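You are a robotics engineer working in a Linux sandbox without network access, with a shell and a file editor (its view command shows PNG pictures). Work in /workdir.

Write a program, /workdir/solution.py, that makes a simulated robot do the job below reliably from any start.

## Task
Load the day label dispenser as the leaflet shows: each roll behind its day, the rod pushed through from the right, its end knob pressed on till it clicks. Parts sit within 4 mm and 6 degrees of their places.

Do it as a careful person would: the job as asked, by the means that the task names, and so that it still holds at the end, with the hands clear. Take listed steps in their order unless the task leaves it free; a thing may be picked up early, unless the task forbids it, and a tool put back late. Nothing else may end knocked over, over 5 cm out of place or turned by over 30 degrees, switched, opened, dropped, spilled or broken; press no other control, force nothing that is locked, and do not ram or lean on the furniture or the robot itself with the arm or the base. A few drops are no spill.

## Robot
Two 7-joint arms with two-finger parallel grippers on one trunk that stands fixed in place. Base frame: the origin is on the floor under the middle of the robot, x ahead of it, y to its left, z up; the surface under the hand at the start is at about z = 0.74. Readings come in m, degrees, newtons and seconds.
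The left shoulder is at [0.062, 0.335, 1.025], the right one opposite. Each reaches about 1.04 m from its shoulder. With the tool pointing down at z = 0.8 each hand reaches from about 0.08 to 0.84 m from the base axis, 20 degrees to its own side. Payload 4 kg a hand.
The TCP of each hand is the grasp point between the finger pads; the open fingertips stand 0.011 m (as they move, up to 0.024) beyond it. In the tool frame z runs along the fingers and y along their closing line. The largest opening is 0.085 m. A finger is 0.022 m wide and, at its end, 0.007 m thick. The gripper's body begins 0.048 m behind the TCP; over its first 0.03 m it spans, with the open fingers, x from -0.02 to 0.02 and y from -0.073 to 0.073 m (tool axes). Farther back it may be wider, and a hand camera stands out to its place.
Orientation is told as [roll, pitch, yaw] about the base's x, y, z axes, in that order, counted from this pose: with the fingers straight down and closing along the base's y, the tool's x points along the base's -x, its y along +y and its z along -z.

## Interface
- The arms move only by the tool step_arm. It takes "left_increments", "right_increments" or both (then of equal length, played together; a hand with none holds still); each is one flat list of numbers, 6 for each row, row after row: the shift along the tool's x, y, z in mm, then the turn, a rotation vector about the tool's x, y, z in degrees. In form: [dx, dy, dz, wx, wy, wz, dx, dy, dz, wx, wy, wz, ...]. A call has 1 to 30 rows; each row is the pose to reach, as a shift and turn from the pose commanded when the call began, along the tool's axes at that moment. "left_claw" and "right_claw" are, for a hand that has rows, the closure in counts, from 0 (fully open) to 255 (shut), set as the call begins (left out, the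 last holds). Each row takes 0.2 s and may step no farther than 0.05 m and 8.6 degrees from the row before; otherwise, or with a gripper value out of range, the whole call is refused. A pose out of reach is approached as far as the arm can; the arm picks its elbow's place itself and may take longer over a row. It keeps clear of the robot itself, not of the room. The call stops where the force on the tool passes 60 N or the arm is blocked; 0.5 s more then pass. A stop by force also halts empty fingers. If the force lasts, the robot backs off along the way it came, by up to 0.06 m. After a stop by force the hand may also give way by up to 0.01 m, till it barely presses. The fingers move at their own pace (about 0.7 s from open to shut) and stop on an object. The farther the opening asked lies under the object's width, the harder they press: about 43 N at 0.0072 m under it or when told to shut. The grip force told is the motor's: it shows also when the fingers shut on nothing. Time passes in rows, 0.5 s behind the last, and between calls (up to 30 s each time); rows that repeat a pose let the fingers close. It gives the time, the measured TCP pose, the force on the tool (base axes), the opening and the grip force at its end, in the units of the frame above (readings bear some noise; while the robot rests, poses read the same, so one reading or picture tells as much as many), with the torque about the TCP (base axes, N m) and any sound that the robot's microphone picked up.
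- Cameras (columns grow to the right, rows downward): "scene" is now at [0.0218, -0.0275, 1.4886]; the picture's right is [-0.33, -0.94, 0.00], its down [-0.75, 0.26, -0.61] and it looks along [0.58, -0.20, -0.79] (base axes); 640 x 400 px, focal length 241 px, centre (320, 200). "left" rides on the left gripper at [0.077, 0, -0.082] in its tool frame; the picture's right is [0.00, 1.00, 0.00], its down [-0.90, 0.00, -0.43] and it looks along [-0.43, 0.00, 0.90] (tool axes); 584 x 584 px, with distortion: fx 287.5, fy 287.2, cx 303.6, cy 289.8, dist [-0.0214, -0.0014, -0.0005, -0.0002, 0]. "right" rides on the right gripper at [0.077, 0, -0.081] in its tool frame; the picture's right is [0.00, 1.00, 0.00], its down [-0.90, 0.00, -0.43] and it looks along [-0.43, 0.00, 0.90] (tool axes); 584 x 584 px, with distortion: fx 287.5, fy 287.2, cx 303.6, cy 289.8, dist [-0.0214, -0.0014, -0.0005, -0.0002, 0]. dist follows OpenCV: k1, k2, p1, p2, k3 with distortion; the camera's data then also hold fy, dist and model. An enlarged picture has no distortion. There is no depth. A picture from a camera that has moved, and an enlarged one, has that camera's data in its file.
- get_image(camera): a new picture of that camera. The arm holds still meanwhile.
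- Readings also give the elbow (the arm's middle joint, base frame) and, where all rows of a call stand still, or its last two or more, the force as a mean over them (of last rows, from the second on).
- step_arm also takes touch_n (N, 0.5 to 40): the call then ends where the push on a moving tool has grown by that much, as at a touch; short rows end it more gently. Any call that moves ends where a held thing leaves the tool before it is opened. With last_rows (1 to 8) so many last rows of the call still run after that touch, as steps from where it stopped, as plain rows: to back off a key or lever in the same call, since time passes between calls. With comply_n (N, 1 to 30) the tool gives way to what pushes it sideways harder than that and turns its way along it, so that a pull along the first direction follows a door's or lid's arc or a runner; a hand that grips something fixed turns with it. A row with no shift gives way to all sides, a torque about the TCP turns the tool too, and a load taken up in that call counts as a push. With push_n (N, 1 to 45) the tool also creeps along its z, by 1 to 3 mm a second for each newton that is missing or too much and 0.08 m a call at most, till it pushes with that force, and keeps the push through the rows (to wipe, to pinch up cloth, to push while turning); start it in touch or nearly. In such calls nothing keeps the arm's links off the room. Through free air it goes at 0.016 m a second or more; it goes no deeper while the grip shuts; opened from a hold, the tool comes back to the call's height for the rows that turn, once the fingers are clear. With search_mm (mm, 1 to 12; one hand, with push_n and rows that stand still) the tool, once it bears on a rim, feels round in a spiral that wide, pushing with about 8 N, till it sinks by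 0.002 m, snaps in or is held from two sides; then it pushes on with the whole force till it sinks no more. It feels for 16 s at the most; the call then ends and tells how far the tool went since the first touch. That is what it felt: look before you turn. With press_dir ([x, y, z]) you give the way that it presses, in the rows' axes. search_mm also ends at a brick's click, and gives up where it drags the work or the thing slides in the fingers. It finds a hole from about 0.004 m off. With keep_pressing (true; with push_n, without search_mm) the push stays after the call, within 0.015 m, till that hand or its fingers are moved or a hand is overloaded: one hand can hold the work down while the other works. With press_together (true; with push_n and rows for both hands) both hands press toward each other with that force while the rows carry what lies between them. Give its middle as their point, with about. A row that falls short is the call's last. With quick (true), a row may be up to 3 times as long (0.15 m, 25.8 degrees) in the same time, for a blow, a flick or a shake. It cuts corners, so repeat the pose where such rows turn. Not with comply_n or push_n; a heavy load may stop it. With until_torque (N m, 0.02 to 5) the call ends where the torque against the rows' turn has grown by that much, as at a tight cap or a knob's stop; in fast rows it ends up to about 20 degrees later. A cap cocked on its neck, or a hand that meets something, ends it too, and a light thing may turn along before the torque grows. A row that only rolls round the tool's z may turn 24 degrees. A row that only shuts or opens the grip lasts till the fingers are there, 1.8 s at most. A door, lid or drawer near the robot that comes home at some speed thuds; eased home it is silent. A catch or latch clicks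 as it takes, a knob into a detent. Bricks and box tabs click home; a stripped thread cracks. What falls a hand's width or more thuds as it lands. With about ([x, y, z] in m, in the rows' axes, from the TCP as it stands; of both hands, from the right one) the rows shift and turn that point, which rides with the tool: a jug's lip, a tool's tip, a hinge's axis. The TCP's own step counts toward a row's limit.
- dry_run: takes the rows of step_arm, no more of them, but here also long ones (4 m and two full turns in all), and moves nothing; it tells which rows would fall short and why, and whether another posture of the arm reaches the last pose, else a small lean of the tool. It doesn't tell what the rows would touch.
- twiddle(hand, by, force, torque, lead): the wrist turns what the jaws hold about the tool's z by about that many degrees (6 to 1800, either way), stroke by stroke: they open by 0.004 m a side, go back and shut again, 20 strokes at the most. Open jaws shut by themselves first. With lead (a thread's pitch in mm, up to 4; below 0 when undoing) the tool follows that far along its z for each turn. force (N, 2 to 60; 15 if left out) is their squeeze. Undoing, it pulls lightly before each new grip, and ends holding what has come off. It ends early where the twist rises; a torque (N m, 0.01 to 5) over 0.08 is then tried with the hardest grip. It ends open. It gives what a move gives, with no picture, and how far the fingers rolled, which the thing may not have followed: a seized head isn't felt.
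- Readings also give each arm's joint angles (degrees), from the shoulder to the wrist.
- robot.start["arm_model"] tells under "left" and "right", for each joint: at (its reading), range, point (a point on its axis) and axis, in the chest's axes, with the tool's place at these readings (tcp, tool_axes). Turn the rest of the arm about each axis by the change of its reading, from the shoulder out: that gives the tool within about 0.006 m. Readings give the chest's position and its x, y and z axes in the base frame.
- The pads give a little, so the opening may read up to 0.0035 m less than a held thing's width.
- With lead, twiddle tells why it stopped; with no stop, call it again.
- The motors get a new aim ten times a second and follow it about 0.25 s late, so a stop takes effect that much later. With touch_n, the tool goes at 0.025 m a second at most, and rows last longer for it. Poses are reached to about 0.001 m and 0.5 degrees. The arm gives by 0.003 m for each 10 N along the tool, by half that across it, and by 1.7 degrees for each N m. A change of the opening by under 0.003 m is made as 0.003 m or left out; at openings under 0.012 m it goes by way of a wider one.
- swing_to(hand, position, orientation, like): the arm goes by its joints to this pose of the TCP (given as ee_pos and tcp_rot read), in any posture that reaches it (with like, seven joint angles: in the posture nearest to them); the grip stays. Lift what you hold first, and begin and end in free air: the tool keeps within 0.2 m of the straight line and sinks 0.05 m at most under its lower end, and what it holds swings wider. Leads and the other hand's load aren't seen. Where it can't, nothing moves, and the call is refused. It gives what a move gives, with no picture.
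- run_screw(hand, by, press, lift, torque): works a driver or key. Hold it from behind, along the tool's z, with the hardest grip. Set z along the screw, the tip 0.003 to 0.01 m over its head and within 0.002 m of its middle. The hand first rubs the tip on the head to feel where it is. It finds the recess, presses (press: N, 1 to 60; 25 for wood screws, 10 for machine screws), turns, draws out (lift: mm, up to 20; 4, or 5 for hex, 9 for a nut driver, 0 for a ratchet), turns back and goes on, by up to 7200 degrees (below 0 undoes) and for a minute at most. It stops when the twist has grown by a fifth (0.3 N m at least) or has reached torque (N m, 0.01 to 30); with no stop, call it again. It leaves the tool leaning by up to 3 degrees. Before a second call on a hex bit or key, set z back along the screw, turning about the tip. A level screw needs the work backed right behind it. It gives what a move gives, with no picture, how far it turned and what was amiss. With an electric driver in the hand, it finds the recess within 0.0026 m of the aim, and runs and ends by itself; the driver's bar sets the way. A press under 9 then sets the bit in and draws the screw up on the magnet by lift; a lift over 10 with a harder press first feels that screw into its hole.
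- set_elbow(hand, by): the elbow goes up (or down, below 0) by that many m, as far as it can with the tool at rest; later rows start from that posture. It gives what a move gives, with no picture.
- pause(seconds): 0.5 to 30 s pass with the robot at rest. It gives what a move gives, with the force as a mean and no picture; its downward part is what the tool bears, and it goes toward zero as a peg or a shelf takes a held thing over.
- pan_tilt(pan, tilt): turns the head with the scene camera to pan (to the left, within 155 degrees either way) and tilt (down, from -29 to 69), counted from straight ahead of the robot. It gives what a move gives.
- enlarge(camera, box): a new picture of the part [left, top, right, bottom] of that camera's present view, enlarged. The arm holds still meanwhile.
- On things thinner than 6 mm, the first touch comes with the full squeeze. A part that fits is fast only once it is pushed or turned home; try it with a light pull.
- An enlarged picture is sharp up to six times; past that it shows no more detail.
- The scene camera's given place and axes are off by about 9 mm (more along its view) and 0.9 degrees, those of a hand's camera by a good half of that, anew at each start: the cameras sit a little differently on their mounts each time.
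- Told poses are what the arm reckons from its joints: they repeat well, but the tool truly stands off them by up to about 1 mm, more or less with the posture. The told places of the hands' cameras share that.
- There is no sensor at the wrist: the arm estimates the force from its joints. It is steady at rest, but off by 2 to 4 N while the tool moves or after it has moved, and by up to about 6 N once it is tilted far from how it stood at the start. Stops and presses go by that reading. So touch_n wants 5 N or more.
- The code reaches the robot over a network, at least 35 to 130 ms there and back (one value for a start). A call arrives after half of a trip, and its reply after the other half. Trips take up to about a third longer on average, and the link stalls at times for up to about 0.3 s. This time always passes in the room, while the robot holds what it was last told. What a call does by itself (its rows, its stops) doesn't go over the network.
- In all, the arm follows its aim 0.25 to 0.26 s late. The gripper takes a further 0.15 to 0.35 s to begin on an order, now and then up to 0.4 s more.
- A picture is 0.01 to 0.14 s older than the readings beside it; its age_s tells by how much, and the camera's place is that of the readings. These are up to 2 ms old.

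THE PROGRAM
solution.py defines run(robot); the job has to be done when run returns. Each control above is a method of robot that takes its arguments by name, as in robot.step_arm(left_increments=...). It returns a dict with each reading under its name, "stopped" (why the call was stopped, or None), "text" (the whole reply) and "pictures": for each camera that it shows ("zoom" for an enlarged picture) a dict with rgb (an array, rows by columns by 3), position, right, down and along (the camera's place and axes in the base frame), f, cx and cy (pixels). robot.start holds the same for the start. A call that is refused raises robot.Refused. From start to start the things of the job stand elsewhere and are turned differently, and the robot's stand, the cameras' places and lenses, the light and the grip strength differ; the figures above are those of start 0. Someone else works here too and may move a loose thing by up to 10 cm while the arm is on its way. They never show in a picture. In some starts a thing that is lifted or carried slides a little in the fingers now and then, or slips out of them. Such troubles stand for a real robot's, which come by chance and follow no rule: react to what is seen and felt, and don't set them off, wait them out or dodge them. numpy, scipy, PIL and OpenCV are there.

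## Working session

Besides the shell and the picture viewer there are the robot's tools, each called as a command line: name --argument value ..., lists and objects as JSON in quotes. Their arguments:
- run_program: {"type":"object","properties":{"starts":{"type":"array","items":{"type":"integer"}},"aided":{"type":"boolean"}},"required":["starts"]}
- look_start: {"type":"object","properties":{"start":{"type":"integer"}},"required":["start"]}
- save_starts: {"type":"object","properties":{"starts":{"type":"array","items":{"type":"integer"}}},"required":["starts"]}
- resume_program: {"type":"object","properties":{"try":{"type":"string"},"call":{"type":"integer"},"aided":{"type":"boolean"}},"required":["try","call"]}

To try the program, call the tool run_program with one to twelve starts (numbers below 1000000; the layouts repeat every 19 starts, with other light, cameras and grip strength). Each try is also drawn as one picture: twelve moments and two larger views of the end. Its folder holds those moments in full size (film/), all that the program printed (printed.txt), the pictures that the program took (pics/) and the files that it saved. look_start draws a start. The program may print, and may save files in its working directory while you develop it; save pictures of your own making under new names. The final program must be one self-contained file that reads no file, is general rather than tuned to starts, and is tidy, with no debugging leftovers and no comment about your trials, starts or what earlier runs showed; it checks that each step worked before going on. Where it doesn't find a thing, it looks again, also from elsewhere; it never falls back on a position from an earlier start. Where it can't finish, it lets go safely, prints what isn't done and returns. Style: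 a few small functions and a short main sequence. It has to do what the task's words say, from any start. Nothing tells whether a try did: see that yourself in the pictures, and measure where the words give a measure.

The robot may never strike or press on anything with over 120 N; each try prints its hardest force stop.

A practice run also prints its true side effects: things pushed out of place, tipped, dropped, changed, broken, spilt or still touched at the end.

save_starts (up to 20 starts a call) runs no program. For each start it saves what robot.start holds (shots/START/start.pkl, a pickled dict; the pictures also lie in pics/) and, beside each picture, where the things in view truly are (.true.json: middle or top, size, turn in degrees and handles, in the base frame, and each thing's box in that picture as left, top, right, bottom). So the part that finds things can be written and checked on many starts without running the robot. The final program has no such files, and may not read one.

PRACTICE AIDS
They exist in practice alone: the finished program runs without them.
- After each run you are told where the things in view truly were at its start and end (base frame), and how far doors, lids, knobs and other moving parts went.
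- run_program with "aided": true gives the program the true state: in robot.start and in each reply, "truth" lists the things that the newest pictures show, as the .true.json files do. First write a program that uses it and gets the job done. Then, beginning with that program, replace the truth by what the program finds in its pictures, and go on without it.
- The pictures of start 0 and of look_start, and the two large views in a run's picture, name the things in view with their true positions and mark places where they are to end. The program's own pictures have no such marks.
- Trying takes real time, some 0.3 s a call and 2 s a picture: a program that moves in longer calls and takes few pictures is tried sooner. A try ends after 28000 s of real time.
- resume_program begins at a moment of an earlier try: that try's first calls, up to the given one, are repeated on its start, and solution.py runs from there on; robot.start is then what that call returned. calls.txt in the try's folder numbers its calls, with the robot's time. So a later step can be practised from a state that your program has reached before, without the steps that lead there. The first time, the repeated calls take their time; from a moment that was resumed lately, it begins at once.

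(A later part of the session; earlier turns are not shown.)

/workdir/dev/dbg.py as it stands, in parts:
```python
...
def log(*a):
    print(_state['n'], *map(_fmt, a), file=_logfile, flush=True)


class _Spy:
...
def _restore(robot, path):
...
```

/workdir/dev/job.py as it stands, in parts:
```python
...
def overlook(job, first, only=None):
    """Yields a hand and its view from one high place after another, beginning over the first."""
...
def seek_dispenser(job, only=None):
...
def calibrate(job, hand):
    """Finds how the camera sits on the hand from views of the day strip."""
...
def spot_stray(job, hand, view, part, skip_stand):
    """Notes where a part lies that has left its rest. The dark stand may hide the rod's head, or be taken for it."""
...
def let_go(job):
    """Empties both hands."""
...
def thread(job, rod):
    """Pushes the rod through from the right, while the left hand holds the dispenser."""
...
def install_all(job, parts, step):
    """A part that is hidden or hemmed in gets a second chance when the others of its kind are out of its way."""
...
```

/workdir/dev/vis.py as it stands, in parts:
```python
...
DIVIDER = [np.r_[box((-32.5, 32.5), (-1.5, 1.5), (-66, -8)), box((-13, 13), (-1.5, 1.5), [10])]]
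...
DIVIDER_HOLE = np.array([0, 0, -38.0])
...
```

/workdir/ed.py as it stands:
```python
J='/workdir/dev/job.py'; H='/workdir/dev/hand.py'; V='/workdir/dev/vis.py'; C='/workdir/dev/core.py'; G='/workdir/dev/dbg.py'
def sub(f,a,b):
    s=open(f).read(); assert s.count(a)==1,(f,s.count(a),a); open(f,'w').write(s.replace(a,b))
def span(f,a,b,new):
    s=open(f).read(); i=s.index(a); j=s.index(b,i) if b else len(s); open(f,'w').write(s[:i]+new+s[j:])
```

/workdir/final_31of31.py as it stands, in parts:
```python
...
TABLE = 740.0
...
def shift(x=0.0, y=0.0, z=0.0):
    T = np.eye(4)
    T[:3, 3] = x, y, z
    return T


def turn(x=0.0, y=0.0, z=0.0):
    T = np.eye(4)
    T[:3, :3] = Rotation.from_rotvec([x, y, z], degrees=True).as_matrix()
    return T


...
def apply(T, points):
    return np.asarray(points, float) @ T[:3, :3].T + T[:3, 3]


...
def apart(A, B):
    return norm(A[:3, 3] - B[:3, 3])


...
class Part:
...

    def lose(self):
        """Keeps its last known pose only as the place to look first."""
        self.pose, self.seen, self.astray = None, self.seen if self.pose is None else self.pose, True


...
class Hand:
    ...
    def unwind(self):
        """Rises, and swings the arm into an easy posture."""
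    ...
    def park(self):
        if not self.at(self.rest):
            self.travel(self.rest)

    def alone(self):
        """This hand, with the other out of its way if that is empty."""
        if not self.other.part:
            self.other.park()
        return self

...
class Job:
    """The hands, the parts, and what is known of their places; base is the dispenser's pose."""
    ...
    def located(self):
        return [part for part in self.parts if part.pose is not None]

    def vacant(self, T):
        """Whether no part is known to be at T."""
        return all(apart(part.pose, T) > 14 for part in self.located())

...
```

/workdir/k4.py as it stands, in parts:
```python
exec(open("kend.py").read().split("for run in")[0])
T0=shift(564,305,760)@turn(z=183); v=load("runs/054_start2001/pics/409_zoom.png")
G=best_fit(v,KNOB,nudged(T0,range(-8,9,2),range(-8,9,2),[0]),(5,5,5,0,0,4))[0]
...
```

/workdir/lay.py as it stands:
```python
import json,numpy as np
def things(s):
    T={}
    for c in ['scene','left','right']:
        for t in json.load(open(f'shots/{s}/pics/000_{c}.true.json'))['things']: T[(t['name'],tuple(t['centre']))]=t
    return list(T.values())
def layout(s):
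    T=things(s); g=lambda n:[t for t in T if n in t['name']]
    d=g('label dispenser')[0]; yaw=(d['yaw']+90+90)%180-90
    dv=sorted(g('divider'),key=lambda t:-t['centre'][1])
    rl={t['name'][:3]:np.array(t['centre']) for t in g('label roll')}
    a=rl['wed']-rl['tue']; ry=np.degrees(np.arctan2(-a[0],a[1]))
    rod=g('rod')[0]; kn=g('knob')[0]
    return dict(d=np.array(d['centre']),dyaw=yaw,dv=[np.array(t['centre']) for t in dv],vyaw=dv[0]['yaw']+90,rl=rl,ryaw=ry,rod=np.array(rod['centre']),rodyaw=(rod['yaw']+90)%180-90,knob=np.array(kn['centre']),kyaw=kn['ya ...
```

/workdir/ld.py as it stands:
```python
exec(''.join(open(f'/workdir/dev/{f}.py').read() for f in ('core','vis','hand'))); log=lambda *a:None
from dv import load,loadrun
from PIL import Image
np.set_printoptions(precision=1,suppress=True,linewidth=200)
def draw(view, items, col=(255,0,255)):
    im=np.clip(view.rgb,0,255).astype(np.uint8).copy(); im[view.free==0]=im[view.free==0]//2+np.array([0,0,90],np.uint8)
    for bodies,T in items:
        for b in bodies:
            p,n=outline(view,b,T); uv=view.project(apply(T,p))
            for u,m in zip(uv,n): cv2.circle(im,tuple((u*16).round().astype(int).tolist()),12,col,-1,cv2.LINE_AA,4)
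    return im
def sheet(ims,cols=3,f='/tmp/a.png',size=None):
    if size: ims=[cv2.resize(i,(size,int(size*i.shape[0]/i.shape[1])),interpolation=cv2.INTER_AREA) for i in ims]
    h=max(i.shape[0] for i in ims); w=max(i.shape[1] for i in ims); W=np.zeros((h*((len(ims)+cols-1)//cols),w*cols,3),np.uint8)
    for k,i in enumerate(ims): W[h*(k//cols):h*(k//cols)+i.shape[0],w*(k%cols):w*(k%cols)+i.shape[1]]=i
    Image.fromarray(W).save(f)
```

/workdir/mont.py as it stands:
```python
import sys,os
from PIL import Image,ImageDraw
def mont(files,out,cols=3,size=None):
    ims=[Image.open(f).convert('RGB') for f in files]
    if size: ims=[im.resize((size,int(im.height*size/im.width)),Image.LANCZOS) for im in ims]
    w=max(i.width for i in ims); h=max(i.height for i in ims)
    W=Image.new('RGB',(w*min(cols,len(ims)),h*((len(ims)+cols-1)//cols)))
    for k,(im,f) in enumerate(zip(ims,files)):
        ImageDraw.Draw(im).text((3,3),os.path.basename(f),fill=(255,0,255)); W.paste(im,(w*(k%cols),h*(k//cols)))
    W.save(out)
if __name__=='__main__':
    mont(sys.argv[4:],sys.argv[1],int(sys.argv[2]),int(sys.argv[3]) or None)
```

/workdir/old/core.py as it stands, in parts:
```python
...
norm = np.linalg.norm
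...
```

View /tmp/a.png

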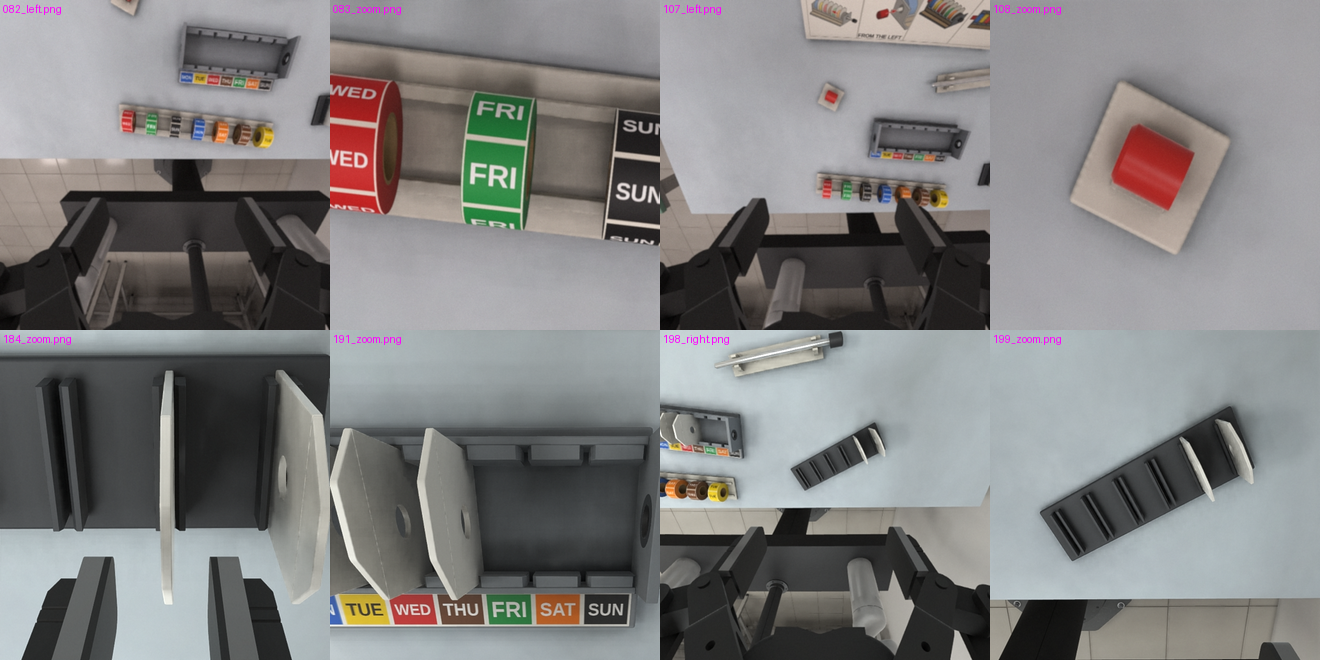

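run_program --starts '[3011,3012,3013,3014,3015,3016,3017,3018,3019,3020]' --aided false

```text
start 3011: the program ran to its end; ended at 713 s after 452 calls; force stops 0; side effects: none; picture: runs/058_start3011/film.png
truly, at the start (base frame, m): label dispenser middle [0.536, 0.175, 0.768], turned -95.0 degrees; roll divider middle [0.525, 0.0, 0.786], turned -100.0 degrees; roll divider middle [0.518, -0.041, 0.786], turned -100.0 degrees; roll divider middle [0.511, -0.082, 0.786], turned -100.0 degrees; roll divider middle [0.504, -0.124, 0.786], turned -100.0 degrees; roll divider middle [0.496, -0.165, 0.786], turned -100.0 degrees; roll divider middle [0.489, -0.206, 0.786], turned -100.0 degrees; monday label roll middle [0.403, 0.267, 0.773], turned 0.0 degrees; tuesday label roll middle [0.399, 0.099, 0.773], turned 0.0 degrees; wednesday label roll middle [0.408, 0.435, 0.773], turned 0.0 degrees; thursday label roll middle [0.4, 0.155, 0.773], turned 0.0 degrees; friday label roll middle [0.407, 0.379, 0.773], turned 0.0 degrees; saturday label roll middle [0.402, 0.211, 0.773], turned 0.0 degrees; sunday label roll middle [0.405, 0.323, 0.773], turned 0.0 degrees; dispenser rod middle [0.669, -0.048, 0.767], turned 174.0 degrees; end knob middle [0.589, 0.398, 0.76], turned -2.0 degrees
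truly, at the end (base frame, m): label dispenser middle [0.537, 0.176, 0.768], turned -95.0 degrees; roll divider middle [0.553, 0.253, 0.788], turned -95.0 degrees; roll divider middle [0.55, 0.222, 0.788], turned -95.0 degrees; roll divider middle [0.547, 0.191, 0.788], turned -95.0 degrees; roll divider middle [0.545, 0.16, 0.788], turned -95.0 degrees; roll divider middle [0.542, 0.129, 0.788], turned -95.0 degrees; roll divider middle [0.539, 0.098, 0.788], turned -95.0 degrees; monday label roll middle [0.555, 0.266, 0.776], turned 175.0 degrees; tuesday label roll middle [0.551, 0.237, 0.776], turned 175.0 degrees; wednesday label roll middle [0.55, 0.205, 0.776], turned 175.0 degrees; thursday label roll middle [0.546, 0.175, 0.776], turned 175.0 degrees; friday label roll middle [0.543, 0.144, 0.776], turned 175.0 degrees; saturday label roll middle [0.542, 0.112, 0.776], turned 175.0 degrees; sunday label roll middle [0.539, 0.082, 0.776], turned 175.0 degrees; dispenser rod middle [0.546, 0.169, 0.777], turned 175.0 degrees; end knob middle [0.557, 0.303, 0.777], turned -5.0 degrees

start 3012: the program ran to its end; ended at 1461 s after 817 calls; force stops 0; side effects: none; picture: runs/058_start3012/film.png
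truly, at the start (base frame, m): label dispenser middle [0.605, 0.03, 0.768], turned -88.0 degrees; roll divider middle [0.603, -0.193, 0.786], turned -94.0 degrees; roll divider middle [0.6, -0.235, 0.786], turned -94.0 degrees; roll divider middle [0.597, -0.277, 0.786], turned -94.0 degrees; roll divider middle [0.595, -0.319, 0.786], turned -94.0 degrees; roll divider middle [0.592, -0.361, 0.786], turned -94.0 degrees; roll divider middle [0.589, -0.403, 0.786], turned -94.0 degrees; monday label roll middle [0.452, 0.141, 0.773], turned -86.0 degrees; tuesday label roll middle [0.479, -0.024, 0.773], turned -86.0 degrees; wednesday label roll middle [0.426, 0.307, 0.773], turned -86.0 degrees; thursday label roll middle [0.47, 0.031, 0.773], turned -86.0 degrees; friday label roll middle [0.434, 0.252, 0.773], turned -86.0 degrees; saturday label roll middle [0.461, 0.086, 0.773], turned -86.0 degrees; sunday label roll middle [0.443, 0.197, 0.773], turned -86.0 degrees; dispenser rod middle [0.69, -0.316, 0.767], turned 180.0 degrees; end knob middle [0.571, 0.254, 0.76], turned -26.0 degrees
truly, at the end (base frame, m): label dispenser middle [0.605, 0.03, 0.768], turned -88.0 degrees; roll divider middle [0.613, 0.108, 0.788], turned -88.0 degrees; roll divider middle [0.598, -0.231, 0.786], turned -93.0 degrees; roll divider middle [0.602, -0.254, 0.789], turned -93.0 degrees; roll divider middle [0.614, 0.046, 0.788], turned -88.0 degrees; roll divider middle [0.615, 0.015, 0.788], turned -89.0 degrees; roll divider middle [0.615, -0.016, 0.788], turned -88.0 degrees; monday label roll middle [0.452, 0.141, 0.773], turned -86.0 degrees; tuesday label roll middle [0.479, -0.024, 0.773], turned -86.0 degrees; wednesday label roll middle [0.426, 0.307,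 0.773], turned -86.0 degrees; thursday label roll middle [0.47, 0.031, 0.773], turned -86.0 degrees; friday label roll middle [0.434, 0.252, 0.773], turned -86.0 degrees; saturday label roll middle [0.461, 0.086, 0.773], turned -86.0 degrees; sunday label roll middle [0.443, 0.197, 0.773], turned -86.0 degrees; dispenser rod middle [0.69, -0.316, 0.767], turned 180.0 degrees; end knob middle [0.571, 0.254, 0.76], turned -26.0 degrees
Stopped: the divider 2 can't be picked up. Not in place: divider 2, divider 6, Monday roll, Tuesday roll, Wednesday roll, Thursday roll, Friday roll, Saturday roll, Sunday roll, rod, knob.

start 3013: the program ran to its end; ended at 636 s after 396 calls; force stops 0; side effects: none; picture: runs/058_start3013/film.png
truly, at the start (base frame, m): label dispenser middle [0.592, 0.182, 0.768], turned -100.0 degrees; roll divider middle [0.561, -0.079, 0.786], turned -116.0 degrees; roll divider middle [0.542, -0.117, 0.786], turned -116.0 degrees; roll divider middle [0.524, -0.154, 0.786], turned -116.0 degrees; roll divider middle [0.505, -0.192, 0.786], turned -116.0 degrees; roll divider middle [0.487, -0.23, 0.786], turned -116.0 degrees; roll divider middle [0.468, -0.268, 0.786], turned -116.0 degrees; monday label roll middle [0.428, 0.215, 0.773], turned 0.0 degrees; tuesday label roll middle [0.425, 0.047, 0.773], turned 0.0 degrees; wednesday label roll middle [0.431, 0.382, 0.773], turned 0.0 degrees; thursday label roll middle [0.426, 0.103, 0.773], turned 0.0 degrees; friday label roll middle [0.43, 0.326, 0.773], turned 0.0 degrees; saturday label roll middle [0.427, 0.159, 0.773], turned 0.0 degrees; sunday label roll middle [0.429, 0.271, 0.773], turned 0.0 degrees; dispenser rod middle [0.694, -0.127, 0.767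], turned -170.0 degrees; end knob middle [0.685, 0.414, 0.76], turned 3.0 degrees
truly, at the end (base frame, m): label dispenser middle [0.593, 0.186, 0.768], turned -100.0 degrees; roll divider middle [0.595, 0.139, 0.788], turned -100.0 degrees; roll divider middle [0.616, 0.261, 0.788], turned -100.0 degrees; roll divider middle [0.611, 0.23, 0.788], turned -100.0 degrees; roll divider middle [0.606, 0.2, 0.788], turned -100.0 degrees; roll divider middle [0.6, 0.169, 0.788], turned -100.0 degrees; roll divider middle [0.589, 0.109, 0.788], turned -100.0 degrees; monday label roll middle [0.618, 0.277, 0.776], turned -10.0 degrees; tuesday label roll middle [0.612, 0.246, 0.776], turned -10.0 degrees; wednesday label roll middle [0.608, 0.215, 0.776], turned 170.0 degrees; thursday label roll middle [0.603, 0.184, 0.776], turned 170.0 degrees; friday label roll middle [0.599, 0.153, 0.776], turned 170.0 degrees; saturday label roll middle [0.594, 0.123, 0.776], turned 170.0 degrees; sunday label roll middle [0.587, 0.092, 0.775], turned 168.0 degrees; dispenser rod middle [0.601, 0.179, 0.777], turned 170.0 degrees; end knob middle [0.624, 0.311, 0.777], turned -10.0 degrees

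start 3014: the program ran to its end; ended at 687 s after 407 calls; force stops 0; side effects: none; picture: runs/058_start3014/film.png
truly, at the start (base frame, m): label dispenser middle [0.73, 0.102, 0.768], turned -85.0 degrees; roll divider middle [0.629, -0.068, 0.786], turned -76.0 degrees; roll divider middle [0.639, -0.109, 0.786], turned -76.0 degrees; roll divider middle [0.649, -0.15, 0.786], turned -76.0 degrees; roll divider middle [0.659, -0.19, 0.786], turned -76.0 degrees; roll divider middle [0.669, -0.231, 0.786], turned -76.0 degrees; roll divider middle [0.679, -0.272, 0.786], turned -76.0 degrees; monday label roll middle [0.558, 0.227, 0.773], turned -88.0 degrees; tuesday label roll middle [0.562, 0.059, 0.773], turned -88.0 degrees; wednesday label roll middle [0.554, 0.395, 0.773], turned -89.0 degrees; thursday label roll middle [0.561, 0.115, 0.773], turned -89.0 degrees; friday label roll middle [0.556, 0.339, 0.773], turned -88.0 degrees; saturday label roll middle [0.559, 0.171, 0.773], turned -88.0 degrees; sunday label roll middle [0.557, 0.283, 0.773], turned -89.0 degrees; dispenser rod middle [0.856, -0.035, 0.767], turned -170.0 degrees; end knob middle [0.851, 0.27, 0.76], turned -26.0 degrees
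truly, at the end (base frame, m): label dispenser middle [0.728, 0.106, 0.768], turned -84.0 degrees; roll divider middle [0.742, 0.061, 0.788], turned -84.0 degrees; roll divider middle [0.729, 0.185, 0.788], turned -84.0 degrees; roll divider middle [0.746, 0.03, 0.788], turned -84.0 degrees; roll divider middle [0.734, 0.154, 0.788], turned -84.0 degrees; roll divider middle [0.735, 0.123, 0.788], turned -84.0 degrees; monday label roll middle [0.727, 0.199, 0.776], turned 7.0 degrees; tuesday label roll middle [0.731, 0.169, 0.776], turned 6.0 degrees; wednesday label roll middle [0.734, 0.138, 0.776], turned 5.0 degrees; thursday label roll middle [0.738, 0.107, 0.776], turned 6.0 degrees; friday label roll middle [0.743, 0.076, 0.776], turned 6.0 degrees; saturday label roll middle [0.746, 0.046, 0.776], turned 6.0 degrees; sunday label roll middle [0.749, 0.015, 0.776], turned 6.0 degrees; dispenser rod middle [0.738, 0.101, 0.777], turned 6.0 degrees; end knob middle [0.725, 0.235, 0.777], turned 6.0 degrees; roll rest middle [0.558, 0.227, 0.746], turned -89.0 degrees

start 3015: the program ran to its end; ended at 668 s after 411 calls; force stops 0; side effects: none; picture: runs/058_start3015/film.png
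truly, at the start (base frame, m): label dispenser middle [0.57, 0.064, 0.768], turned -84.0 degrees; roll divider middle [0.507, -0.105, 0.786], turned -92.0 degrees; roll divider middle [0.505, -0.147, 0.786], turned -92.0 degrees; roll divider middle [0.503, -0.189, 0.786], turned -92.0 degrees; roll divider middle [0.502, -0.231, 0.786], turned -92.0 degrees; roll divider middle [0.5, -0.273, 0.786], turned -92.0 degrees; roll divider middle [0.498, -0.315, 0.786], turned -92.0 degrees; monday label roll middle [0.4, 0.205, 0.773], turned -86.0 degrees; tuesday label roll middle [0.417, 0.038, 0.773], turned -86.0 degrees; wednesday label roll middle [0.382, 0.372, 0.773], turned -86.0 degrees; thursday label roll middle [0.411, 0.094, 0.773], turned -86.0 degrees; friday label roll middle [0.388, 0.317, 0.773], turned -86.0 degrees; saturday label roll middle [0.406, 0.15, 0.773], turned -86.0 degrees; sunday label roll middle [0.394, 0.261, 0.773], turned -86.0 degrees; dispenser rod middle [0.614, -0.224, 0.767], turned -167.0 degrees; end knob middle [0.509, 0.321, 0.76], turned 12.0 degrees
truly, at the end (base frame, m): label dispenser middle [0.57, 0.071, 0.768], turned -96.0 degrees; roll divider middle [0.588, 0.147, 0.788], turned -96.0 degrees; roll divider middle [0.584, 0.117, 0.788], turned -96.0 degrees; roll divider middle [0.581, 0.086, 0.788], turned -96.0 degrees; roll divider middle [0.578, 0.055, 0.788], turned -96.0 degrees; roll divider middle [0.575, 0.024, 0.788], turned -96.0 degrees; roll divider middle [0.572, -0.006, 0.788], turned -96.0 degrees; monday label roll middle [0.589, 0.162, 0.775], turned 171.0 degrees; tuesday label roll middle [0.586, 0.131, 0.776], turned -6.0 degrees; wednesday label roll middle [0.583, 0.101, 0.776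], turned 174.0 degrees; thursday label roll middle [0.579, 0.071, 0.776], turned -6.0 degrees; friday label roll middle [0.575, 0.038, 0.776], turned -6.0 degrees; saturday label roll middle [0.573, 0.008, 0.776], turned 174.0 degrees; sunday label roll middle [0.569, -0.023, 0.776], turned -6.0 degrees; dispenser rod middle [0.579, 0.064, 0.777], turned 174.0 degrees; end knob middle [0.593, 0.198, 0.777], turned -6.0 degrees

start 3016: the program ran to its end; ended at 669 s after 425 calls; force stops 0; side effects: none; picture: runs/058_start3016/film.png
truly, at the start (base frame, m): label dispenser middle [0.683, 0.002, 0.768], turned -93.0 degrees; roll divider middle [0.503, -0.115, 0.786], turned -93.0 degrees; roll divider middle [0.501, -0.157, 0.786], turned -93.0 degrees; roll divider middle [0.499, -0.199, 0.786], turned -93.0 degrees; roll divider middle [0.497, -0.24, 0.786], turned -93.0 degrees; roll divider middle [0.495, -0.282, 0.786], turned -93.0 degrees; roll divider middle [0.493, -0.324, 0.786], turned -93.0 degrees; monday label roll middle [0.504, 0.217, 0.773], turned -89.0 degrees; tuesday label roll middle [0.515, 0.049, 0.773], turned -89.0 degrees; wednesday label roll middle [0.493, 0.384, 0.773], turned -90.0 degrees; thursday label roll middle [0.511, 0.105, 0.773], turned -90.0 degrees; friday label roll middle [0.496, 0.328, 0.773], turned -89.0 degrees; saturday label roll middle [0.508, 0.161, 0.773], turned -89.0 degrees; sunday label roll middle [0.5, 0.273, 0.773], turned -90.0 degrees; dispenser rod middle [0.723, -0.268, 0.767], turned 176.0 degrees; end knob middle [0.767, 0.171, 0.76], turned 19.0 degrees
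truly, at the end (base frame, m): label dispenser middle [0.683, 0.002, 0.768], turned -93.0 degrees; roll divider middle [0.697, 0.078, 0.788], turned -93.0 degrees; roll divider middle [0.694, 0.047, 0.788], turned -93.0 degrees; roll divider middle [0.693, 0.016, 0.788], turned -93.0 degrees; roll divider middle [0.693, -0.014, 0.788], turned -93.0 degrees; roll divider middle [0.69, -0.045, 0.788], turned -93.0 degrees; monday label roll middle [0.696, 0.094, 0.776], turned 177.0 degrees; tuesday label roll middle [0.696, 0.062, 0.776], turned 178.0 degrees; wednesday label roll middle [0.694, 0.031, 0.776], turned -3.0 degrees; thursday label roll middle [0.694, 0.0, 0.776], turned 177.0 degrees; friday label roll middle [0.69, -0.03, 0.776], turned -2.0 degrees; saturday label roll middle [0.691, -0.062, 0.776], turned 177.0 degrees; sunday label roll middle [0.69, -0.093, 0.776], turned -3.0 degrees; dispenser rod middle [0.692, -0.005, 0.777], turned 177.0 degrees; end knob middle [0.699, 0.129, 0.777], turned -3.0 degrees; divider stand middle [0.498, -0.22, 0.751], turned -93.0 degrees

start 3017: the program ran to its end; ended at 612 s after 400 calls; force stops 0; side effects: none; picture: runs/058_start3017/film.png
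truly, at the start (base frame, m): label dispenser middle [0.63, 0.131, 0.768], turned -97.0 degrees; roll divider middle [0.537, -0.113, 0.786], turned -60.0 degrees; roll divider middle [0.558, -0.15, 0.786], turned -60.0 degrees; roll divider middle [0.578, -0.186, 0.786], turned -60.0 degrees; roll divider middle [0.599, -0.222, 0.786], turned -60.0 degrees; roll divider middle [0.62, -0.259, 0.786], turned -60.0 degrees; roll divider middle [0.641, -0.295, 0.786], turned -60.0 degrees; monday label roll middle [0.497, 0.216, 0.773], turned 0.0 degrees; tuesday label roll middle [0.49, 0.048, 0.773], turned 0.0 degrees; wednesday label roll middle [0.504, 0.384, 0.773], turned 0.0 degrees; thursday label roll middle [0.492, 0.104, 0.773], turned 0.0 degrees; friday label roll middle [0.502, 0.328, 0.773], turned 0.0 degrees; saturday label roll middle [0.495, 0.16, 0.773], turned 0.0 degrees; sunday label roll middle [0.5, 0.272, 0.773], turned 0.0 degrees; dispenser rod middle [0.733, -0.162, 0.767], turned -174.0 degrees; end knob middle [0.653, 0.303, 0.76], turned -20.0 degrees
truly, at the end (base frame, m): label dispenser middle [0.629, 0.135, 0.768], turned -97.0 degrees; roll divider middle [0.647, 0.211, 0.788], turned -96.0 degrees; roll divider middle [0.644, 0.181, 0.788], turned -97.0 degrees; roll divider middle [0.639, 0.15, 0.788], turned -97.0 degrees; roll divider middle [0.629, 0.057, 0.788], turned -97.0 degrees; roll divider middle [0.636, 0.119, 0.788], turned -97.0 degrees; roll divider middle [0.633, 0.088, 0.788], turned -97.0 degrees; monday label roll middle [0.648, 0.226, 0.776], turned -7.0 degrees; tuesday label roll middle [0.645, 0.196, 0.776], turned 174.0 degrees; wednesday label roll middle [0.642, 0.164, 0.776], turned 172.0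 degrees; thursday label roll middle [0.64, 0.134, 0.776], turned 174.0 degrees; friday label roll middle [0.637, 0.103, 0.776], turned 173.0 degrees; saturday label roll middle [0.631, 0.072, 0.776], turned -7.0 degrees; sunday label roll middle [0.629, 0.04, 0.776], turned 173.0 degrees; dispenser rod middle [0.637, 0.128, 0.777], turned 173.0 degrees; end knob middle [0.653, 0.261, 0.777], turned -7.0 degrees

start 3018: the program ran to its end; ended at 802 s after 508 calls; force stops 0; side effects: none; picture: runs/058_start3018/film.png
truly, at the start (base frame, m): label dispenser middle [0.668, 0.119, 0.768], turned -65.0 degrees; roll divider middle [0.426, -0.046, 0.786], turned -87.0 degrees; roll divider middle [0.428, -0.088, 0.786], turned -87.0 degrees; roll divider middle [0.43, -0.13, 0.786], turned -87.0 degrees; roll divider middle [0.432, -0.172, 0.786], turned -87.0 degrees; roll divider middle [0.434, -0.214, 0.786], turned -87.0 degrees; roll divider middle [0.435, -0.256, 0.786], turned -87.0 degrees; monday label roll middle [0.5, 0.22, 0.773], turned -88.0 degrees; tuesday label roll middle [0.515, 0.053, 0.773], turned -88.0 degrees; wednesday label roll middle [0.485, 0.387, 0.773], turned -88.0 degrees; thursday label roll middle [0.51, 0.108, 0.773], turned -88.0 degrees; friday label roll middle [0.49, 0.332, 0.773], turned -88.0 degrees; saturday label roll middle [0.505, 0.164, 0.773], turned -88.0 degrees; sunday label roll middle [0.495, 0.276, 0.773], turned -88.0 degrees; dispenser rod middle [0.693, -0.201, 0.767], turned 165.0 degrees; end knob middle [0.698, 0.348, 0.76], turned -32.0 degrees
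truly, at the end (base frame, m): label dispenser middle [0.65, 0.134, 0.768], turned -61.0 degrees; roll divider middle [0.622, 0.207, 0.788], turned -62.0 degrees; roll divider middle [0.637, 0.18, 0.788], turned -61.0 degrees; roll divider middle [0.695, 0.071, 0.788], turned -61.0 degrees; roll divider middle [0.652, 0.153, 0.788], turned -61.0 degrees; roll divider middle [0.666, 0.126, 0.788], turned -61.0 degrees; roll divider middle [0.681, 0.099, 0.788], turned -61.0 degrees; monday label roll middle [0.615, 0.22, 0.776], turned -152.0 degrees; tuesday label roll middle [0.63, 0.194, 0.776], turned -151.0 degrees; wednesday label roll middle [0.644, 0.166, 0.775], turned -154.0 degrees; thursday label roll middle [0.66, 0.139, 0.776], turned -151.0 degrees; friday label roll middle [0.673, 0.112, 0.775], turned -154.0 degrees; saturday label roll middle [0.689, 0.085, 0.776], turned -152.0 degrees; sunday label roll middle [0.705, 0.057, 0.776], turned -151.0 degrees; dispenser rod middle [0.661, 0.133, 0.777], turned -151.0 degrees; end knob middle [0.596, 0.251, 0.777], turned 29.0 degrees

start 3019: the program ran to its end; ended at 681 s after 411 calls; force stops 0; side effects: none; picture: runs/058_start3019/film.png
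truly, at the start (base frame, m): label dispenser middle [0.5, 0.069, 0.768], turned -90.0 degrees; roll divider middle [0.4, -0.195, 0.786], turned -88.0 degrees; roll divider middle [0.401, -0.237, 0.786], turned -88.0 degrees; roll divider middle [0.403, -0.279, 0.786], turned -88.0 degrees; roll divider middle [0.404, -0.321, 0.786], turned -88.0 degrees; roll divider middle [0.405, -0.363, 0.786], turned -88.0 degrees; roll divider middle [0.407, -0.405, 0.786], turned -88.0 degrees; monday label roll middle [0.349, 0.198, 0.773], turned -88.0 degrees; tuesday label roll middle [0.358, 0.031, 0.773], turned -88.0 degrees; wednesday label roll middle [0.34, 0.366, 0.773], turned -89.0 degrees; thursday label roll middle [0.355, 0.087, 0.773], turned -89.0 degrees; friday label roll middle [0.343, 0.31, 0.773], turned -88.0 degrees; saturday label roll middle [0.352, 0.143, 0.773], turned -88.0 degrees; sunday label roll middle [0.346, 0.254, 0.773], turned -90.0 degrees; dispenser rod middle [0.516, -0.272, 0.767], turned -164.0 degrees; end knob middle [0.667, 0.21, 0.76], turned -34.0 degrees
truly, at the end (base frame, m): label dispenser middle [0.502, 0.074, 0.768], turned -103.0 degrees; roll divider middle [0.528, 0.147, 0.788], turned -103.0 degrees; roll divider middle [0.52, 0.117, 0.788], turned -103.0 degrees; roll divider middle [0.514, 0.087, 0.788], turned -103.0 degrees; roll divider middle [0.507, 0.057, 0.788], turned -103.0 degrees; roll divider middle [0.5, 0.027, 0.788], turned -103.0 degrees; roll divider middle [0.494, -0.003, 0.788], turned -103.0 degrees; monday label roll middle [0.53, 0.163, 0.776], turned -12.0 degrees; tuesday label roll middle [0.523, 0.132, 0.776], turned -12.0 degrees; wednesday label roll middle [0.517, 0.102, 0.776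], turned -13.0 degrees; thursday label roll middle [0.51, 0.071, 0.776], turned -14.0 degrees; friday label roll middle [0.504, 0.041, 0.776], turned -12.0 degrees; saturday label roll middle [0.497, 0.012, 0.776], turned 168.0 degrees; sunday label roll middle [0.49, -0.019, 0.776], turned -13.0 degrees; dispenser rod middle [0.51, 0.066, 0.777], turned 167.0 degrees; end knob middle [0.539, 0.197, 0.777], turned -13.0 degrees

start 3020: the program ran to its end; ended at 814 s after 470 calls; force stops 0; side effects: none; picture: runs/058_start3020/film.png
truly, at the start (base frame, m): label dispenser middle [0.615, -0.024, 0.768], turned 96.0 degrees; roll divider middle [0.537, -0.199, 0.786], turned -92.0 degrees; roll divider middle [0.535, -0.241, 0.786], turned -92.0 degrees; roll divider middle [0.534, -0.283, 0.786], turned -92.0 degrees; roll divider middle [0.532, -0.325, 0.786], turned -92.0 degrees; roll divider middle [0.53, -0.367, 0.786], turned -92.0 degrees; roll divider middle [0.529, -0.409, 0.786], turned -92.0 degrees; monday label roll middle [0.446, 0.147, 0.773], turned -86.0 degrees; tuesday label roll middle [0.461, -0.02, 0.773], turned -86.0 degrees; wednesday label roll middle [0.431, 0.315, 0.773], turned -86.0 degrees; thursday label roll middle [0.456, 0.036, 0.773], turned -86.0 degrees; friday label roll middle [0.436, 0.259, 0.773], turned -86.0 degrees; saturday label roll middle [0.451, 0.091, 0.773], turned -86.0 degrees; sunday label roll middle [0.441, 0.203, 0.773], turned -86.0 degrees; dispenser rod middle [0.757, -0.285, 0.767], turned 170.0 degrees; end knob middle [0.747, 0.258, 0.76], turned -30.0 degrees
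truly, at the end (base frame, m): label dispenser middle [0.594, -0.027, 0.768], turned -84.0 degrees; roll divider middle [0.596, 0.051, 0.788], turned -84.0 degrees; roll divider middle [0.598, 0.021, 0.788], turned -84.0 degrees; roll divider middle [0.605, -0.041, 0.788], turned -84.0 degrees; roll divider middle [0.608, -0.072, 0.788], turned -84.0 degrees; roll divider middle [0.611, -0.103, 0.788], turned -84.0 degrees; roll divider middle [0.602, -0.01, 0.788], turned -84.0 degrees; monday label roll middle [0.593, 0.066, 0.776], turned -174.0 degrees; tuesday label roll middle [0.597, 0.037, 0.776], turned 6.0 degrees; wednesday label roll middle [0.6, 0.004, 0.776], turned 6.0 degrees; thursday label roll middle [0.603, -0.027, 0.776], turned -174.0 degrees; friday label roll middle [0.607, -0.057, 0.776], turned -174.0 degrees; saturday label roll middle [0.609, -0.088, 0.776], turned -175.0 degrees; sunday label roll middle [0.612, -0.118, 0.776], turned 7.0 degrees; dispenser rod middle [0.603, -0.032, 0.777], turned -174.0 degrees; end knob middle [0.59, 0.102, 0.777], turned 6.0 degrees
```

```bash
cd /workdir; cp solution.py final_18of19.py; for d in runs/058_*; do echo "$d enlarge=$(grep -c enlarge $d/calls.txt) whole: $(grep get_image $d/calls.txt | tail -n +7 | awk '{printf "%d(#%d) ", $2,$1}')"; done | cut -c1-420; ls runs/058_start3012/pics/*.png | xargs -n1 basename | sed 's/_zoom.png//; s/.png//' | sed -n 38,110p | tr '\n' ' '
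```

```text
runs/058_start3011 enlarge=119 whole: 264(#169) 
runs/058_start3012 enlarge=392 whole: 208(#105) 234(#116) 250(#126) 283(#145) 317(#164) 346(#183) 382(#204) 419(#220) 435(#230) 466(#249) 493(#261) 508(#271) 540(#290) 575(#306) 590(#316) 623(#335) 664(#351) 677(#359) 710(#378) 838(#466) 863(#480) 882(#488) 897(#498) 917(#511) 944(#530) 978(#549) 1007(#561) 1019(#568) 1048(#587) 1078(#599) 1093(#609) 1125(#628) 1162(#649) 1199(#665) 1213(#675) 1246(#694) 1294(#721) 1
runs/058_start3013 enlarge=105 whole: 
runs/058_start3014 enlarge=107 whole: 
runs/058_start3015 enlarge=108 whole: 
runs/058_start3016 enlarge=110 whole: 
runs/058_start3017 enlarge=106 whole: 
runs/058_start3018 enlarge=116 whole: 636(#405) 731(#457) 
runs/058_start3019 enlarge=106 whole: 
runs/058_start3020 enlarge=122 whole: 128(#65) 246(#138) 259(#145) 339(#201) 
082_left 083 087 089 096 097 107 109 112 119 123 126_right 127 129 130 131 132 133 134 137 140_right 141 142 143 144 145 146 147 151_left 152 153 154 155 156 157 158 161 163 172_left 173 174 175 176 177 178 179 182 184 193_left 194 195 196 197 198 199 200 203 205 214_left 215 216 217 218 219 220 221 223 225 228 236_left 237 238 239 
```

```bash
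cd /workdir; p(){ d=runs/058_start$1/pics; shift; for n in "$@"; do ls $d/${n}_*.png; done; }; python mont.py /tmp/a.png 4 340 $(p 3012 112 119 126 127 137 141 161 163)
```

```text
(no output)
```

View /tmp/a.png

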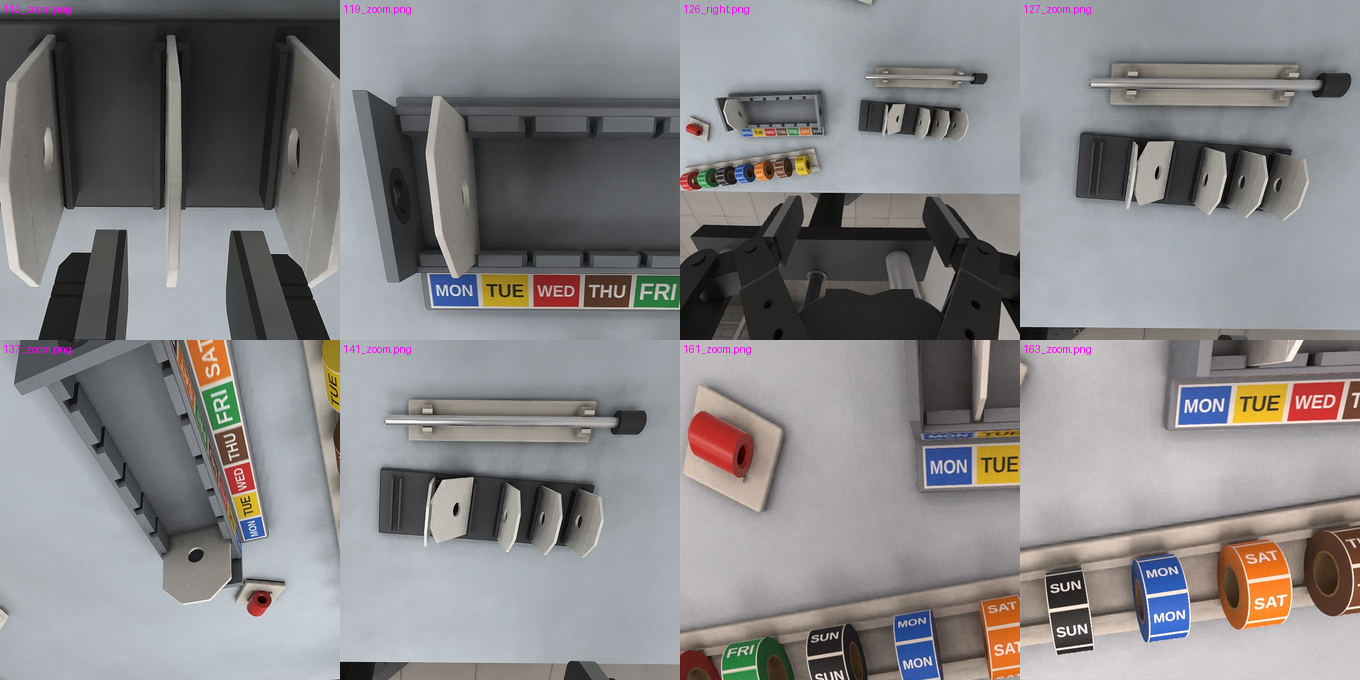

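```bash
cd /workdir; cat mk.sh; cat > dev/t3.py <<'E'


def run(robot):
    job = Job(robot)
    for hand in job.hands:
        hand.unwind()
    seek_dispenser(job)
    for hand in job.hands:
        calibrate(job, hand.alone())
    d = job.dividers
    slots = [(603, -193), (597, -277), (595, -319), (592, -361), (589, -403), (600, -235)]
    for part, (x, y) in zip(d, slots):
        part.pose = part.home = shift(x, y, TABLE + 74) @ turn(z=-4)
    job.rod.pose = job.rod.home = shift(690, -436, 767)
    d[0].pose = job.base @ d[0].seat
    job.waiting.remove(d[0])
    d[1].lose()
    try:
        if ONLY_LOOK:
            hand, view = next(overlook(job, d[1].seen))
            spot_stray(job, hand, view, d[1], 0)
            log('result', d[1].pose is not None)
        else:
            install_all(job, [d[1], d[5]], load)
    except Unfinished as reason:
        let_go(job)
        print(reason)
    for hand in job.hands:
        hand.park()


ONLY_LOOK = True
E
sh mk.sh dev/t3.py; grep -n "vacant" dev/*.py; sed -n 100,105p runs/058_start3012/calls.txt
```

```text
cd /workdir; cat dev/core.py dev/vis.py dev/hand.py dev/job.py dev/dbg.py $1 > solution.py; python -m py_compile solution.py && wc -l solution.py
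1726 solution.py
dev/hand.py:380:    def vacant(self, T):
dev/job.py:102:            if parts and support > 0.7 and job.vacant(T):
dev/job.py:143:        if job.vacant(T) and (part.bodies is not ROLL or colour_at(view, T) == part.colour):
100 198.2 s step_arm
101 201.5 s step_arm
102 201.5 s enlarge
103 205.0 s step_arm
104 208.1 s step_arm
105 208.2 s get_image
```

resume_program --try "058_start3012" --call 105 --aided false

```text
start 3012: the program ran to its end; ended at 310 s after 53 calls; force stops 0; side effects: none; picture: runs/059_start3012/film.png
truly, at the start (base frame, m): label dispenser middle [0.605, 0.03, 0.768], turned -88.0 degrees; roll divider middle [0.603, -0.193, 0.786], turned -94.0 degrees; roll divider middle [0.6, -0.235, 0.786], turned -94.0 degrees; roll divider middle [0.597, -0.277, 0.786], turned -94.0 degrees; roll divider middle [0.595, -0.319, 0.786], turned -94.0 degrees; roll divider middle [0.592, -0.361, 0.786], turned -94.0 degrees; roll divider middle [0.589, -0.403, 0.786], turned -94.0 degrees; monday label roll middle [0.452, 0.141, 0.773], turned -86.0 degrees; tuesday label roll middle [0.479, -0.024, 0.773], turned -86.0 degrees; wednesday label roll middle [0.426, 0.307, 0.773], turned -86.0 degrees; thursday label roll middle [0.47, 0.031, 0.773], turned -86.0 degrees; friday label roll middle [0.434, 0.252, 0.773], turned -86.0 degrees; saturday label roll middle [0.461, 0.086, 0.773], turned -86.0 degrees; sunday label roll middle [0.443, 0.197, 0.773], turned -86.0 degrees; dispenser rod middle [0.69, -0.316, 0.767], turned 180.0 degrees; end knob middle [0.571, 0.254, 0.76], turned -26.0 degrees
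truly, at the end (base frame, m): label dispenser middle [0.605, 0.03, 0.768], turned -88.0 degrees; roll divider middle [0.613, 0.108, 0.788], turned -88.0 degrees; roll divider middle [0.6, -0.232, 0.786], turned -94.0 degrees; roll divider middle [0.603, -0.255, 0.789], turned -94.0 degrees; roll divider middle [0.595, -0.319, 0.786], turned -94.0 degrees; roll divider middle [0.592, -0.361, 0.786], turned -94.0 degrees; roll divider middle [0.589, -0.403, 0.786], turned -94.0 degrees; monday label roll middle [0.452, 0.141, 0.773], turned -86.0 degrees; tuesday label roll middle [0.479, -0.024, 0.773], turned -86.0 degrees; wednesday label roll middle [0.426, 0.307, 0.773], turned -86.0 degrees; thursday label roll middle [0.47, 0.031, 0.773], turned -86.0 degrees; friday label roll middle [0.434, 0.252, 0.773], turned -86.0 degrees; saturday label roll middle [0.461, 0.086, 0.773], turned -86.0 degrees; sunday label roll middle [0.443, 0.197, 0.773], turned -86.0 degrees; dispenser rod middle [0.69, -0.316, 0.767], turned 180.0 degrees; end knob middle [0.571, 0.254, 0.76], turned -26.0 degrees
```

```bash
cd /workdir; grep -E "^[0-9]+ (spot|study|result)" runs/059_start3012/log.txt | cut -c1-120
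```

```text
0 spot divider 2 0.73 [604.4 -238.1 808.8 2.1 56.9 167.0]
0 result False
```

```bash
cd /workdir; python - <<'E'
from ed import *
sub(H,'''    def vacant(self, T):
        """Whether no part is known to be at T."""
        return all(apart(part.pose, T) > 14 for part in self.located())
''','''    def vacant(self, part, T):
        """Whether no other part is known to be where this one would be at T."""
        return all(norm(other.hub(other.pose) - part.hub(T)) > 14 for other in self.located())
''')
sub(H,'''    def lose(self):''','''    def hub(self, T):
        """The middle of its hole, or of the rod's head."""
        return apply(T, DIVIDER_HOLE * (self.bodies is DIVIDER))

    def lose(self):''')
sub(J,"support > 0.7 and job.vacant(T):","support > 0.7 and job.vacant(parts[0], T):")
sub(J,"if job.vacant(T) and (part","if job.vacant(part, T) and (part")
E
sed -i 's/ONLY_LOOK = True/ONLY_LOOK = False/' dev/t3.py; sh mk.sh dev/t3.py
```

```text
1730 solution.py
```

resume_program --try "058_start3012" --call 105 --aided false

```text
start 3012: the program ran to its end; ended at 449 s after 132 calls; force stops 0; side effects: none; picture: runs/060_start3012/film.png
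truly, at the start (base frame, m): label dispenser middle [0.605, 0.03, 0.768], turned -88.0 degrees; roll divider middle [0.603, -0.193, 0.786], turned -94.0 degrees; roll divider middle [0.6, -0.235, 0.786], turned -94.0 degrees; roll divider middle [0.597, -0.277, 0.786], turned -94.0 degrees; roll divider middle [0.595, -0.319, 0.786], turned -94.0 degrees; roll divider middle [0.592, -0.361, 0.786], turned -94.0 degrees; roll divider middle [0.589, -0.403, 0.786], turned -94.0 degrees; monday label roll middle [0.452, 0.141, 0.773], turned -86.0 degrees; tuesday label roll middle [0.479, -0.024, 0.773], turned -86.0 degrees; wednesday label roll middle [0.426, 0.307, 0.773], turned -86.0 degrees; thursday label roll middle [0.47, 0.031, 0.773], turned -86.0 degrees; friday label roll middle [0.434, 0.252, 0.773], turned -86.0 degrees; saturday label roll middle [0.461, 0.086, 0.773], turned -86.0 degrees; sunday label roll middle [0.443, 0.197, 0.773], turned -86.0 degrees; dispenser rod middle [0.69, -0.316, 0.767], turned 180.0 degrees; end knob middle [0.571, 0.254, 0.76], turned -26.0 degrees
truly, at the end (base frame, m): label dispenser middle [0.605, 0.03, 0.768], turned -88.0 degrees; roll divider middle [0.613, 0.108, 0.788], turned -88.0 degrees; roll divider middle [0.617, -0.047, 0.788], turned -88.0 degrees; roll divider middle [0.613, 0.077, 0.788], turned -89.0 degrees; roll divider middle [0.595, -0.319, 0.786], turned -94.0 degrees; roll divider middle [0.592, -0.361, 0.786], turned -94.0 degrees; roll divider middle [0.589, -0.403, 0.786], turned -94.0 degrees; monday label roll middle [0.452, 0.141, 0.773], turned -86.0 degrees; tuesday label roll middle [0.479, -0.024, 0.773], turned -86.0 degrees; wednesday label roll middle [0.426, 0.307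, 0.773], turned -86.0 degrees; thursday label roll middle [0.47, 0.031, 0.773], turned -86.0 degrees; friday label roll middle [0.434, 0.252, 0.773], turned -86.0 degrees; saturday label roll middle [0.461, 0.086, 0.773], turned -86.0 degrees; sunday label roll middle [0.443, 0.197, 0.773], turned -86.0 degrees; dispenser rod middle [0.69, -0.316, 0.767], turned 180.0 degrees; end knob middle [0.571, 0.254, 0.76], turned -26.0 degrees
```

```bash
cd /workdir; for d in runs/04[4-9]_* runs/05[0156]_*; do [ -f $d/log.txt ] && grep -qE "^[0-9]+ rod " $d/log.txt && s=${d##*start} && echo "$d L$((s%19)) $(grep -E '^[0-9]+ held rod' $d/log.txt | head -1 | cut -d' ' -f4-) | $(grep -E '^[0-9]+ rod ' $d/log.txt | awk '{printf "%d ", $NF}' | cut -c1-60)"; done | cut -c6-170; cat dev/t2.py | head -40; p(){ d=runs/058_start$1/pics; shift; for n in "$@"; do ls $d/${n}_*.png; done; }; ls runs/058_start3018/pics/*.png | xargs -n1 basename | sed 's/_zoom.png//; s/.png//' | tail -22 | tr '\n' ' '
```

```text
051_start202 L12 0.87 22.8 [-0.16 -1.7 2.0 1.07 -0.01 -0.40] | 236 235 13 0 
051_start204 L14 0.92 22.8 [-0.55 -1.44 1.13 -0.17 -0.00 -0.11] | 0 
051_start207 L17 0.84 22.2 [-0.64 0.42 -0.08 -0.02 -0.00 -0.21] | 0 
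051_start209 L0 0.82 22.6 [-0.52 0.83 1.06 -0.37 -0.00 -0.09] | 0 
051_start210 L1 0.91 22.7 [-0.27 1.42 0.82 -0.12 -0.00 -0.23] | 0 
051_start212 L3 0.86 22.4 [-0.40 0.49 -0.35 0.17 0.00 -0.25] | 0 
055_start1012 L5 0.88 22.9 [-0.70 0.34 0.74 -1.25 0.00 0.00] | 0 
055_start2001 L6 0.85 22.9 [-0.02 0.17 0.40 -0.07 -0.00 -0.08] | 0 
055_start2011 L16 0.79 22.9 [-0.96 2.5 -0.31 2.1 -0.00 0.17] | 234 234 234 234 0 
056_start2001 L6 0.80 22.9 [-0.87 -0.89 0.60 -0.05 -0.00 -0.42] | 0 


def run(robot):
    import glob, re
    clock = robot.start['clock']
    for name, call in RESUMES:
        t = [float(l.split()[1]) for l in open(f'/workdir/runs/{name}/calls.txt') if l.split()[0] == str(call)][0]
        if abs(t - clock) < 1.5:
            break
    files = [f for f in sorted(glob.glob(f'/workdir/runs/{name}/state*.pkl')) if int(f[-7:-4]) <= call]
    job = _restore(_Spy(robot), files[-1])
    log('resumed', name, files[-1])
    job.waiting[0].lose()
    try:
        for parts, step in ((job.dividers, load), (job.rolls, load), ([job.rod], thread), ([job.knob], cap)):
            parts = [p for p in parts if p in job.waiting[:1]]
            install_all(job, parts, step)
            if parts:
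                break
    except Unfinished as reason:
        print('Stopped', reason)
        let_go(job)
    for hand in job.hands:
        hand.park()
RESUMES = [('043_start211', 101), ('043_start218', 183), ('043_start200', 510)]
363 374 377 380 390 391 392 450_right 451 453 455 457 469 470 471 503 505_left 507 509 517 554 556 
```

```bash
cd /workdir; cat > dev/t4.py <<'E'


def _mid(reply, name):
    return next((1000 * np.array(t['middle']) for t in reply.get('truth', []) if name in t['name']), None)


def run(robot):
    import glob, pickle
    clock = robot.start['clock']
    for name, call in RESUMES:
        t = [float(l.split()[1]) for l in open(f'/workdir/runs/{name}/calls.txt') if l.split()[0] == str(call)][0]
        if abs(t - clock) < 1.5:
            break
    files = [f for f in sorted(glob.glob(f'/workdir/runs/{name}/state*.pkl')) if int(f[-7:-4]) <= call]
    job = _restore(_Spy(robot), files[-1])
    global fit_held_rod, push_through
    plain, push, kept = fit_held_rod, push_through, {}

    def fit_held_rod(view, tip, T):
        found = plain(view, tip, T)
        kept.update(view=view, tip=tip, T0=T, T=found[0], truth=robot.get_image(camera='right').get('truth'))
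        return found

    def push_through(hand, seat, bush):
        kept.update(seat=seat, bush=bush, base=job.base, pose=hand.pose)
        for k in 'view', 'tip':
            kept[k] = dict(kept[k].__dict__) if not isinstance(kept[k], dict) else kept[k]
        pickle.dump(kept, open('rodcase.pkl', 'wb'))
        return push(hand, seat, bush)

    log('thread', thread(job, job.rod))
    let_go(job)


RESUMES = [('055_start2011', 335)]
E
ls runs/055_start2011/*.pkl | tail -3; sh mk.sh dev/t4.py
```

```text
runs/055_start2011/state328.pkl
runs/055_start2011/state367.pkl
runs/055_start2011/state415.pkl
1733 solution.py
```

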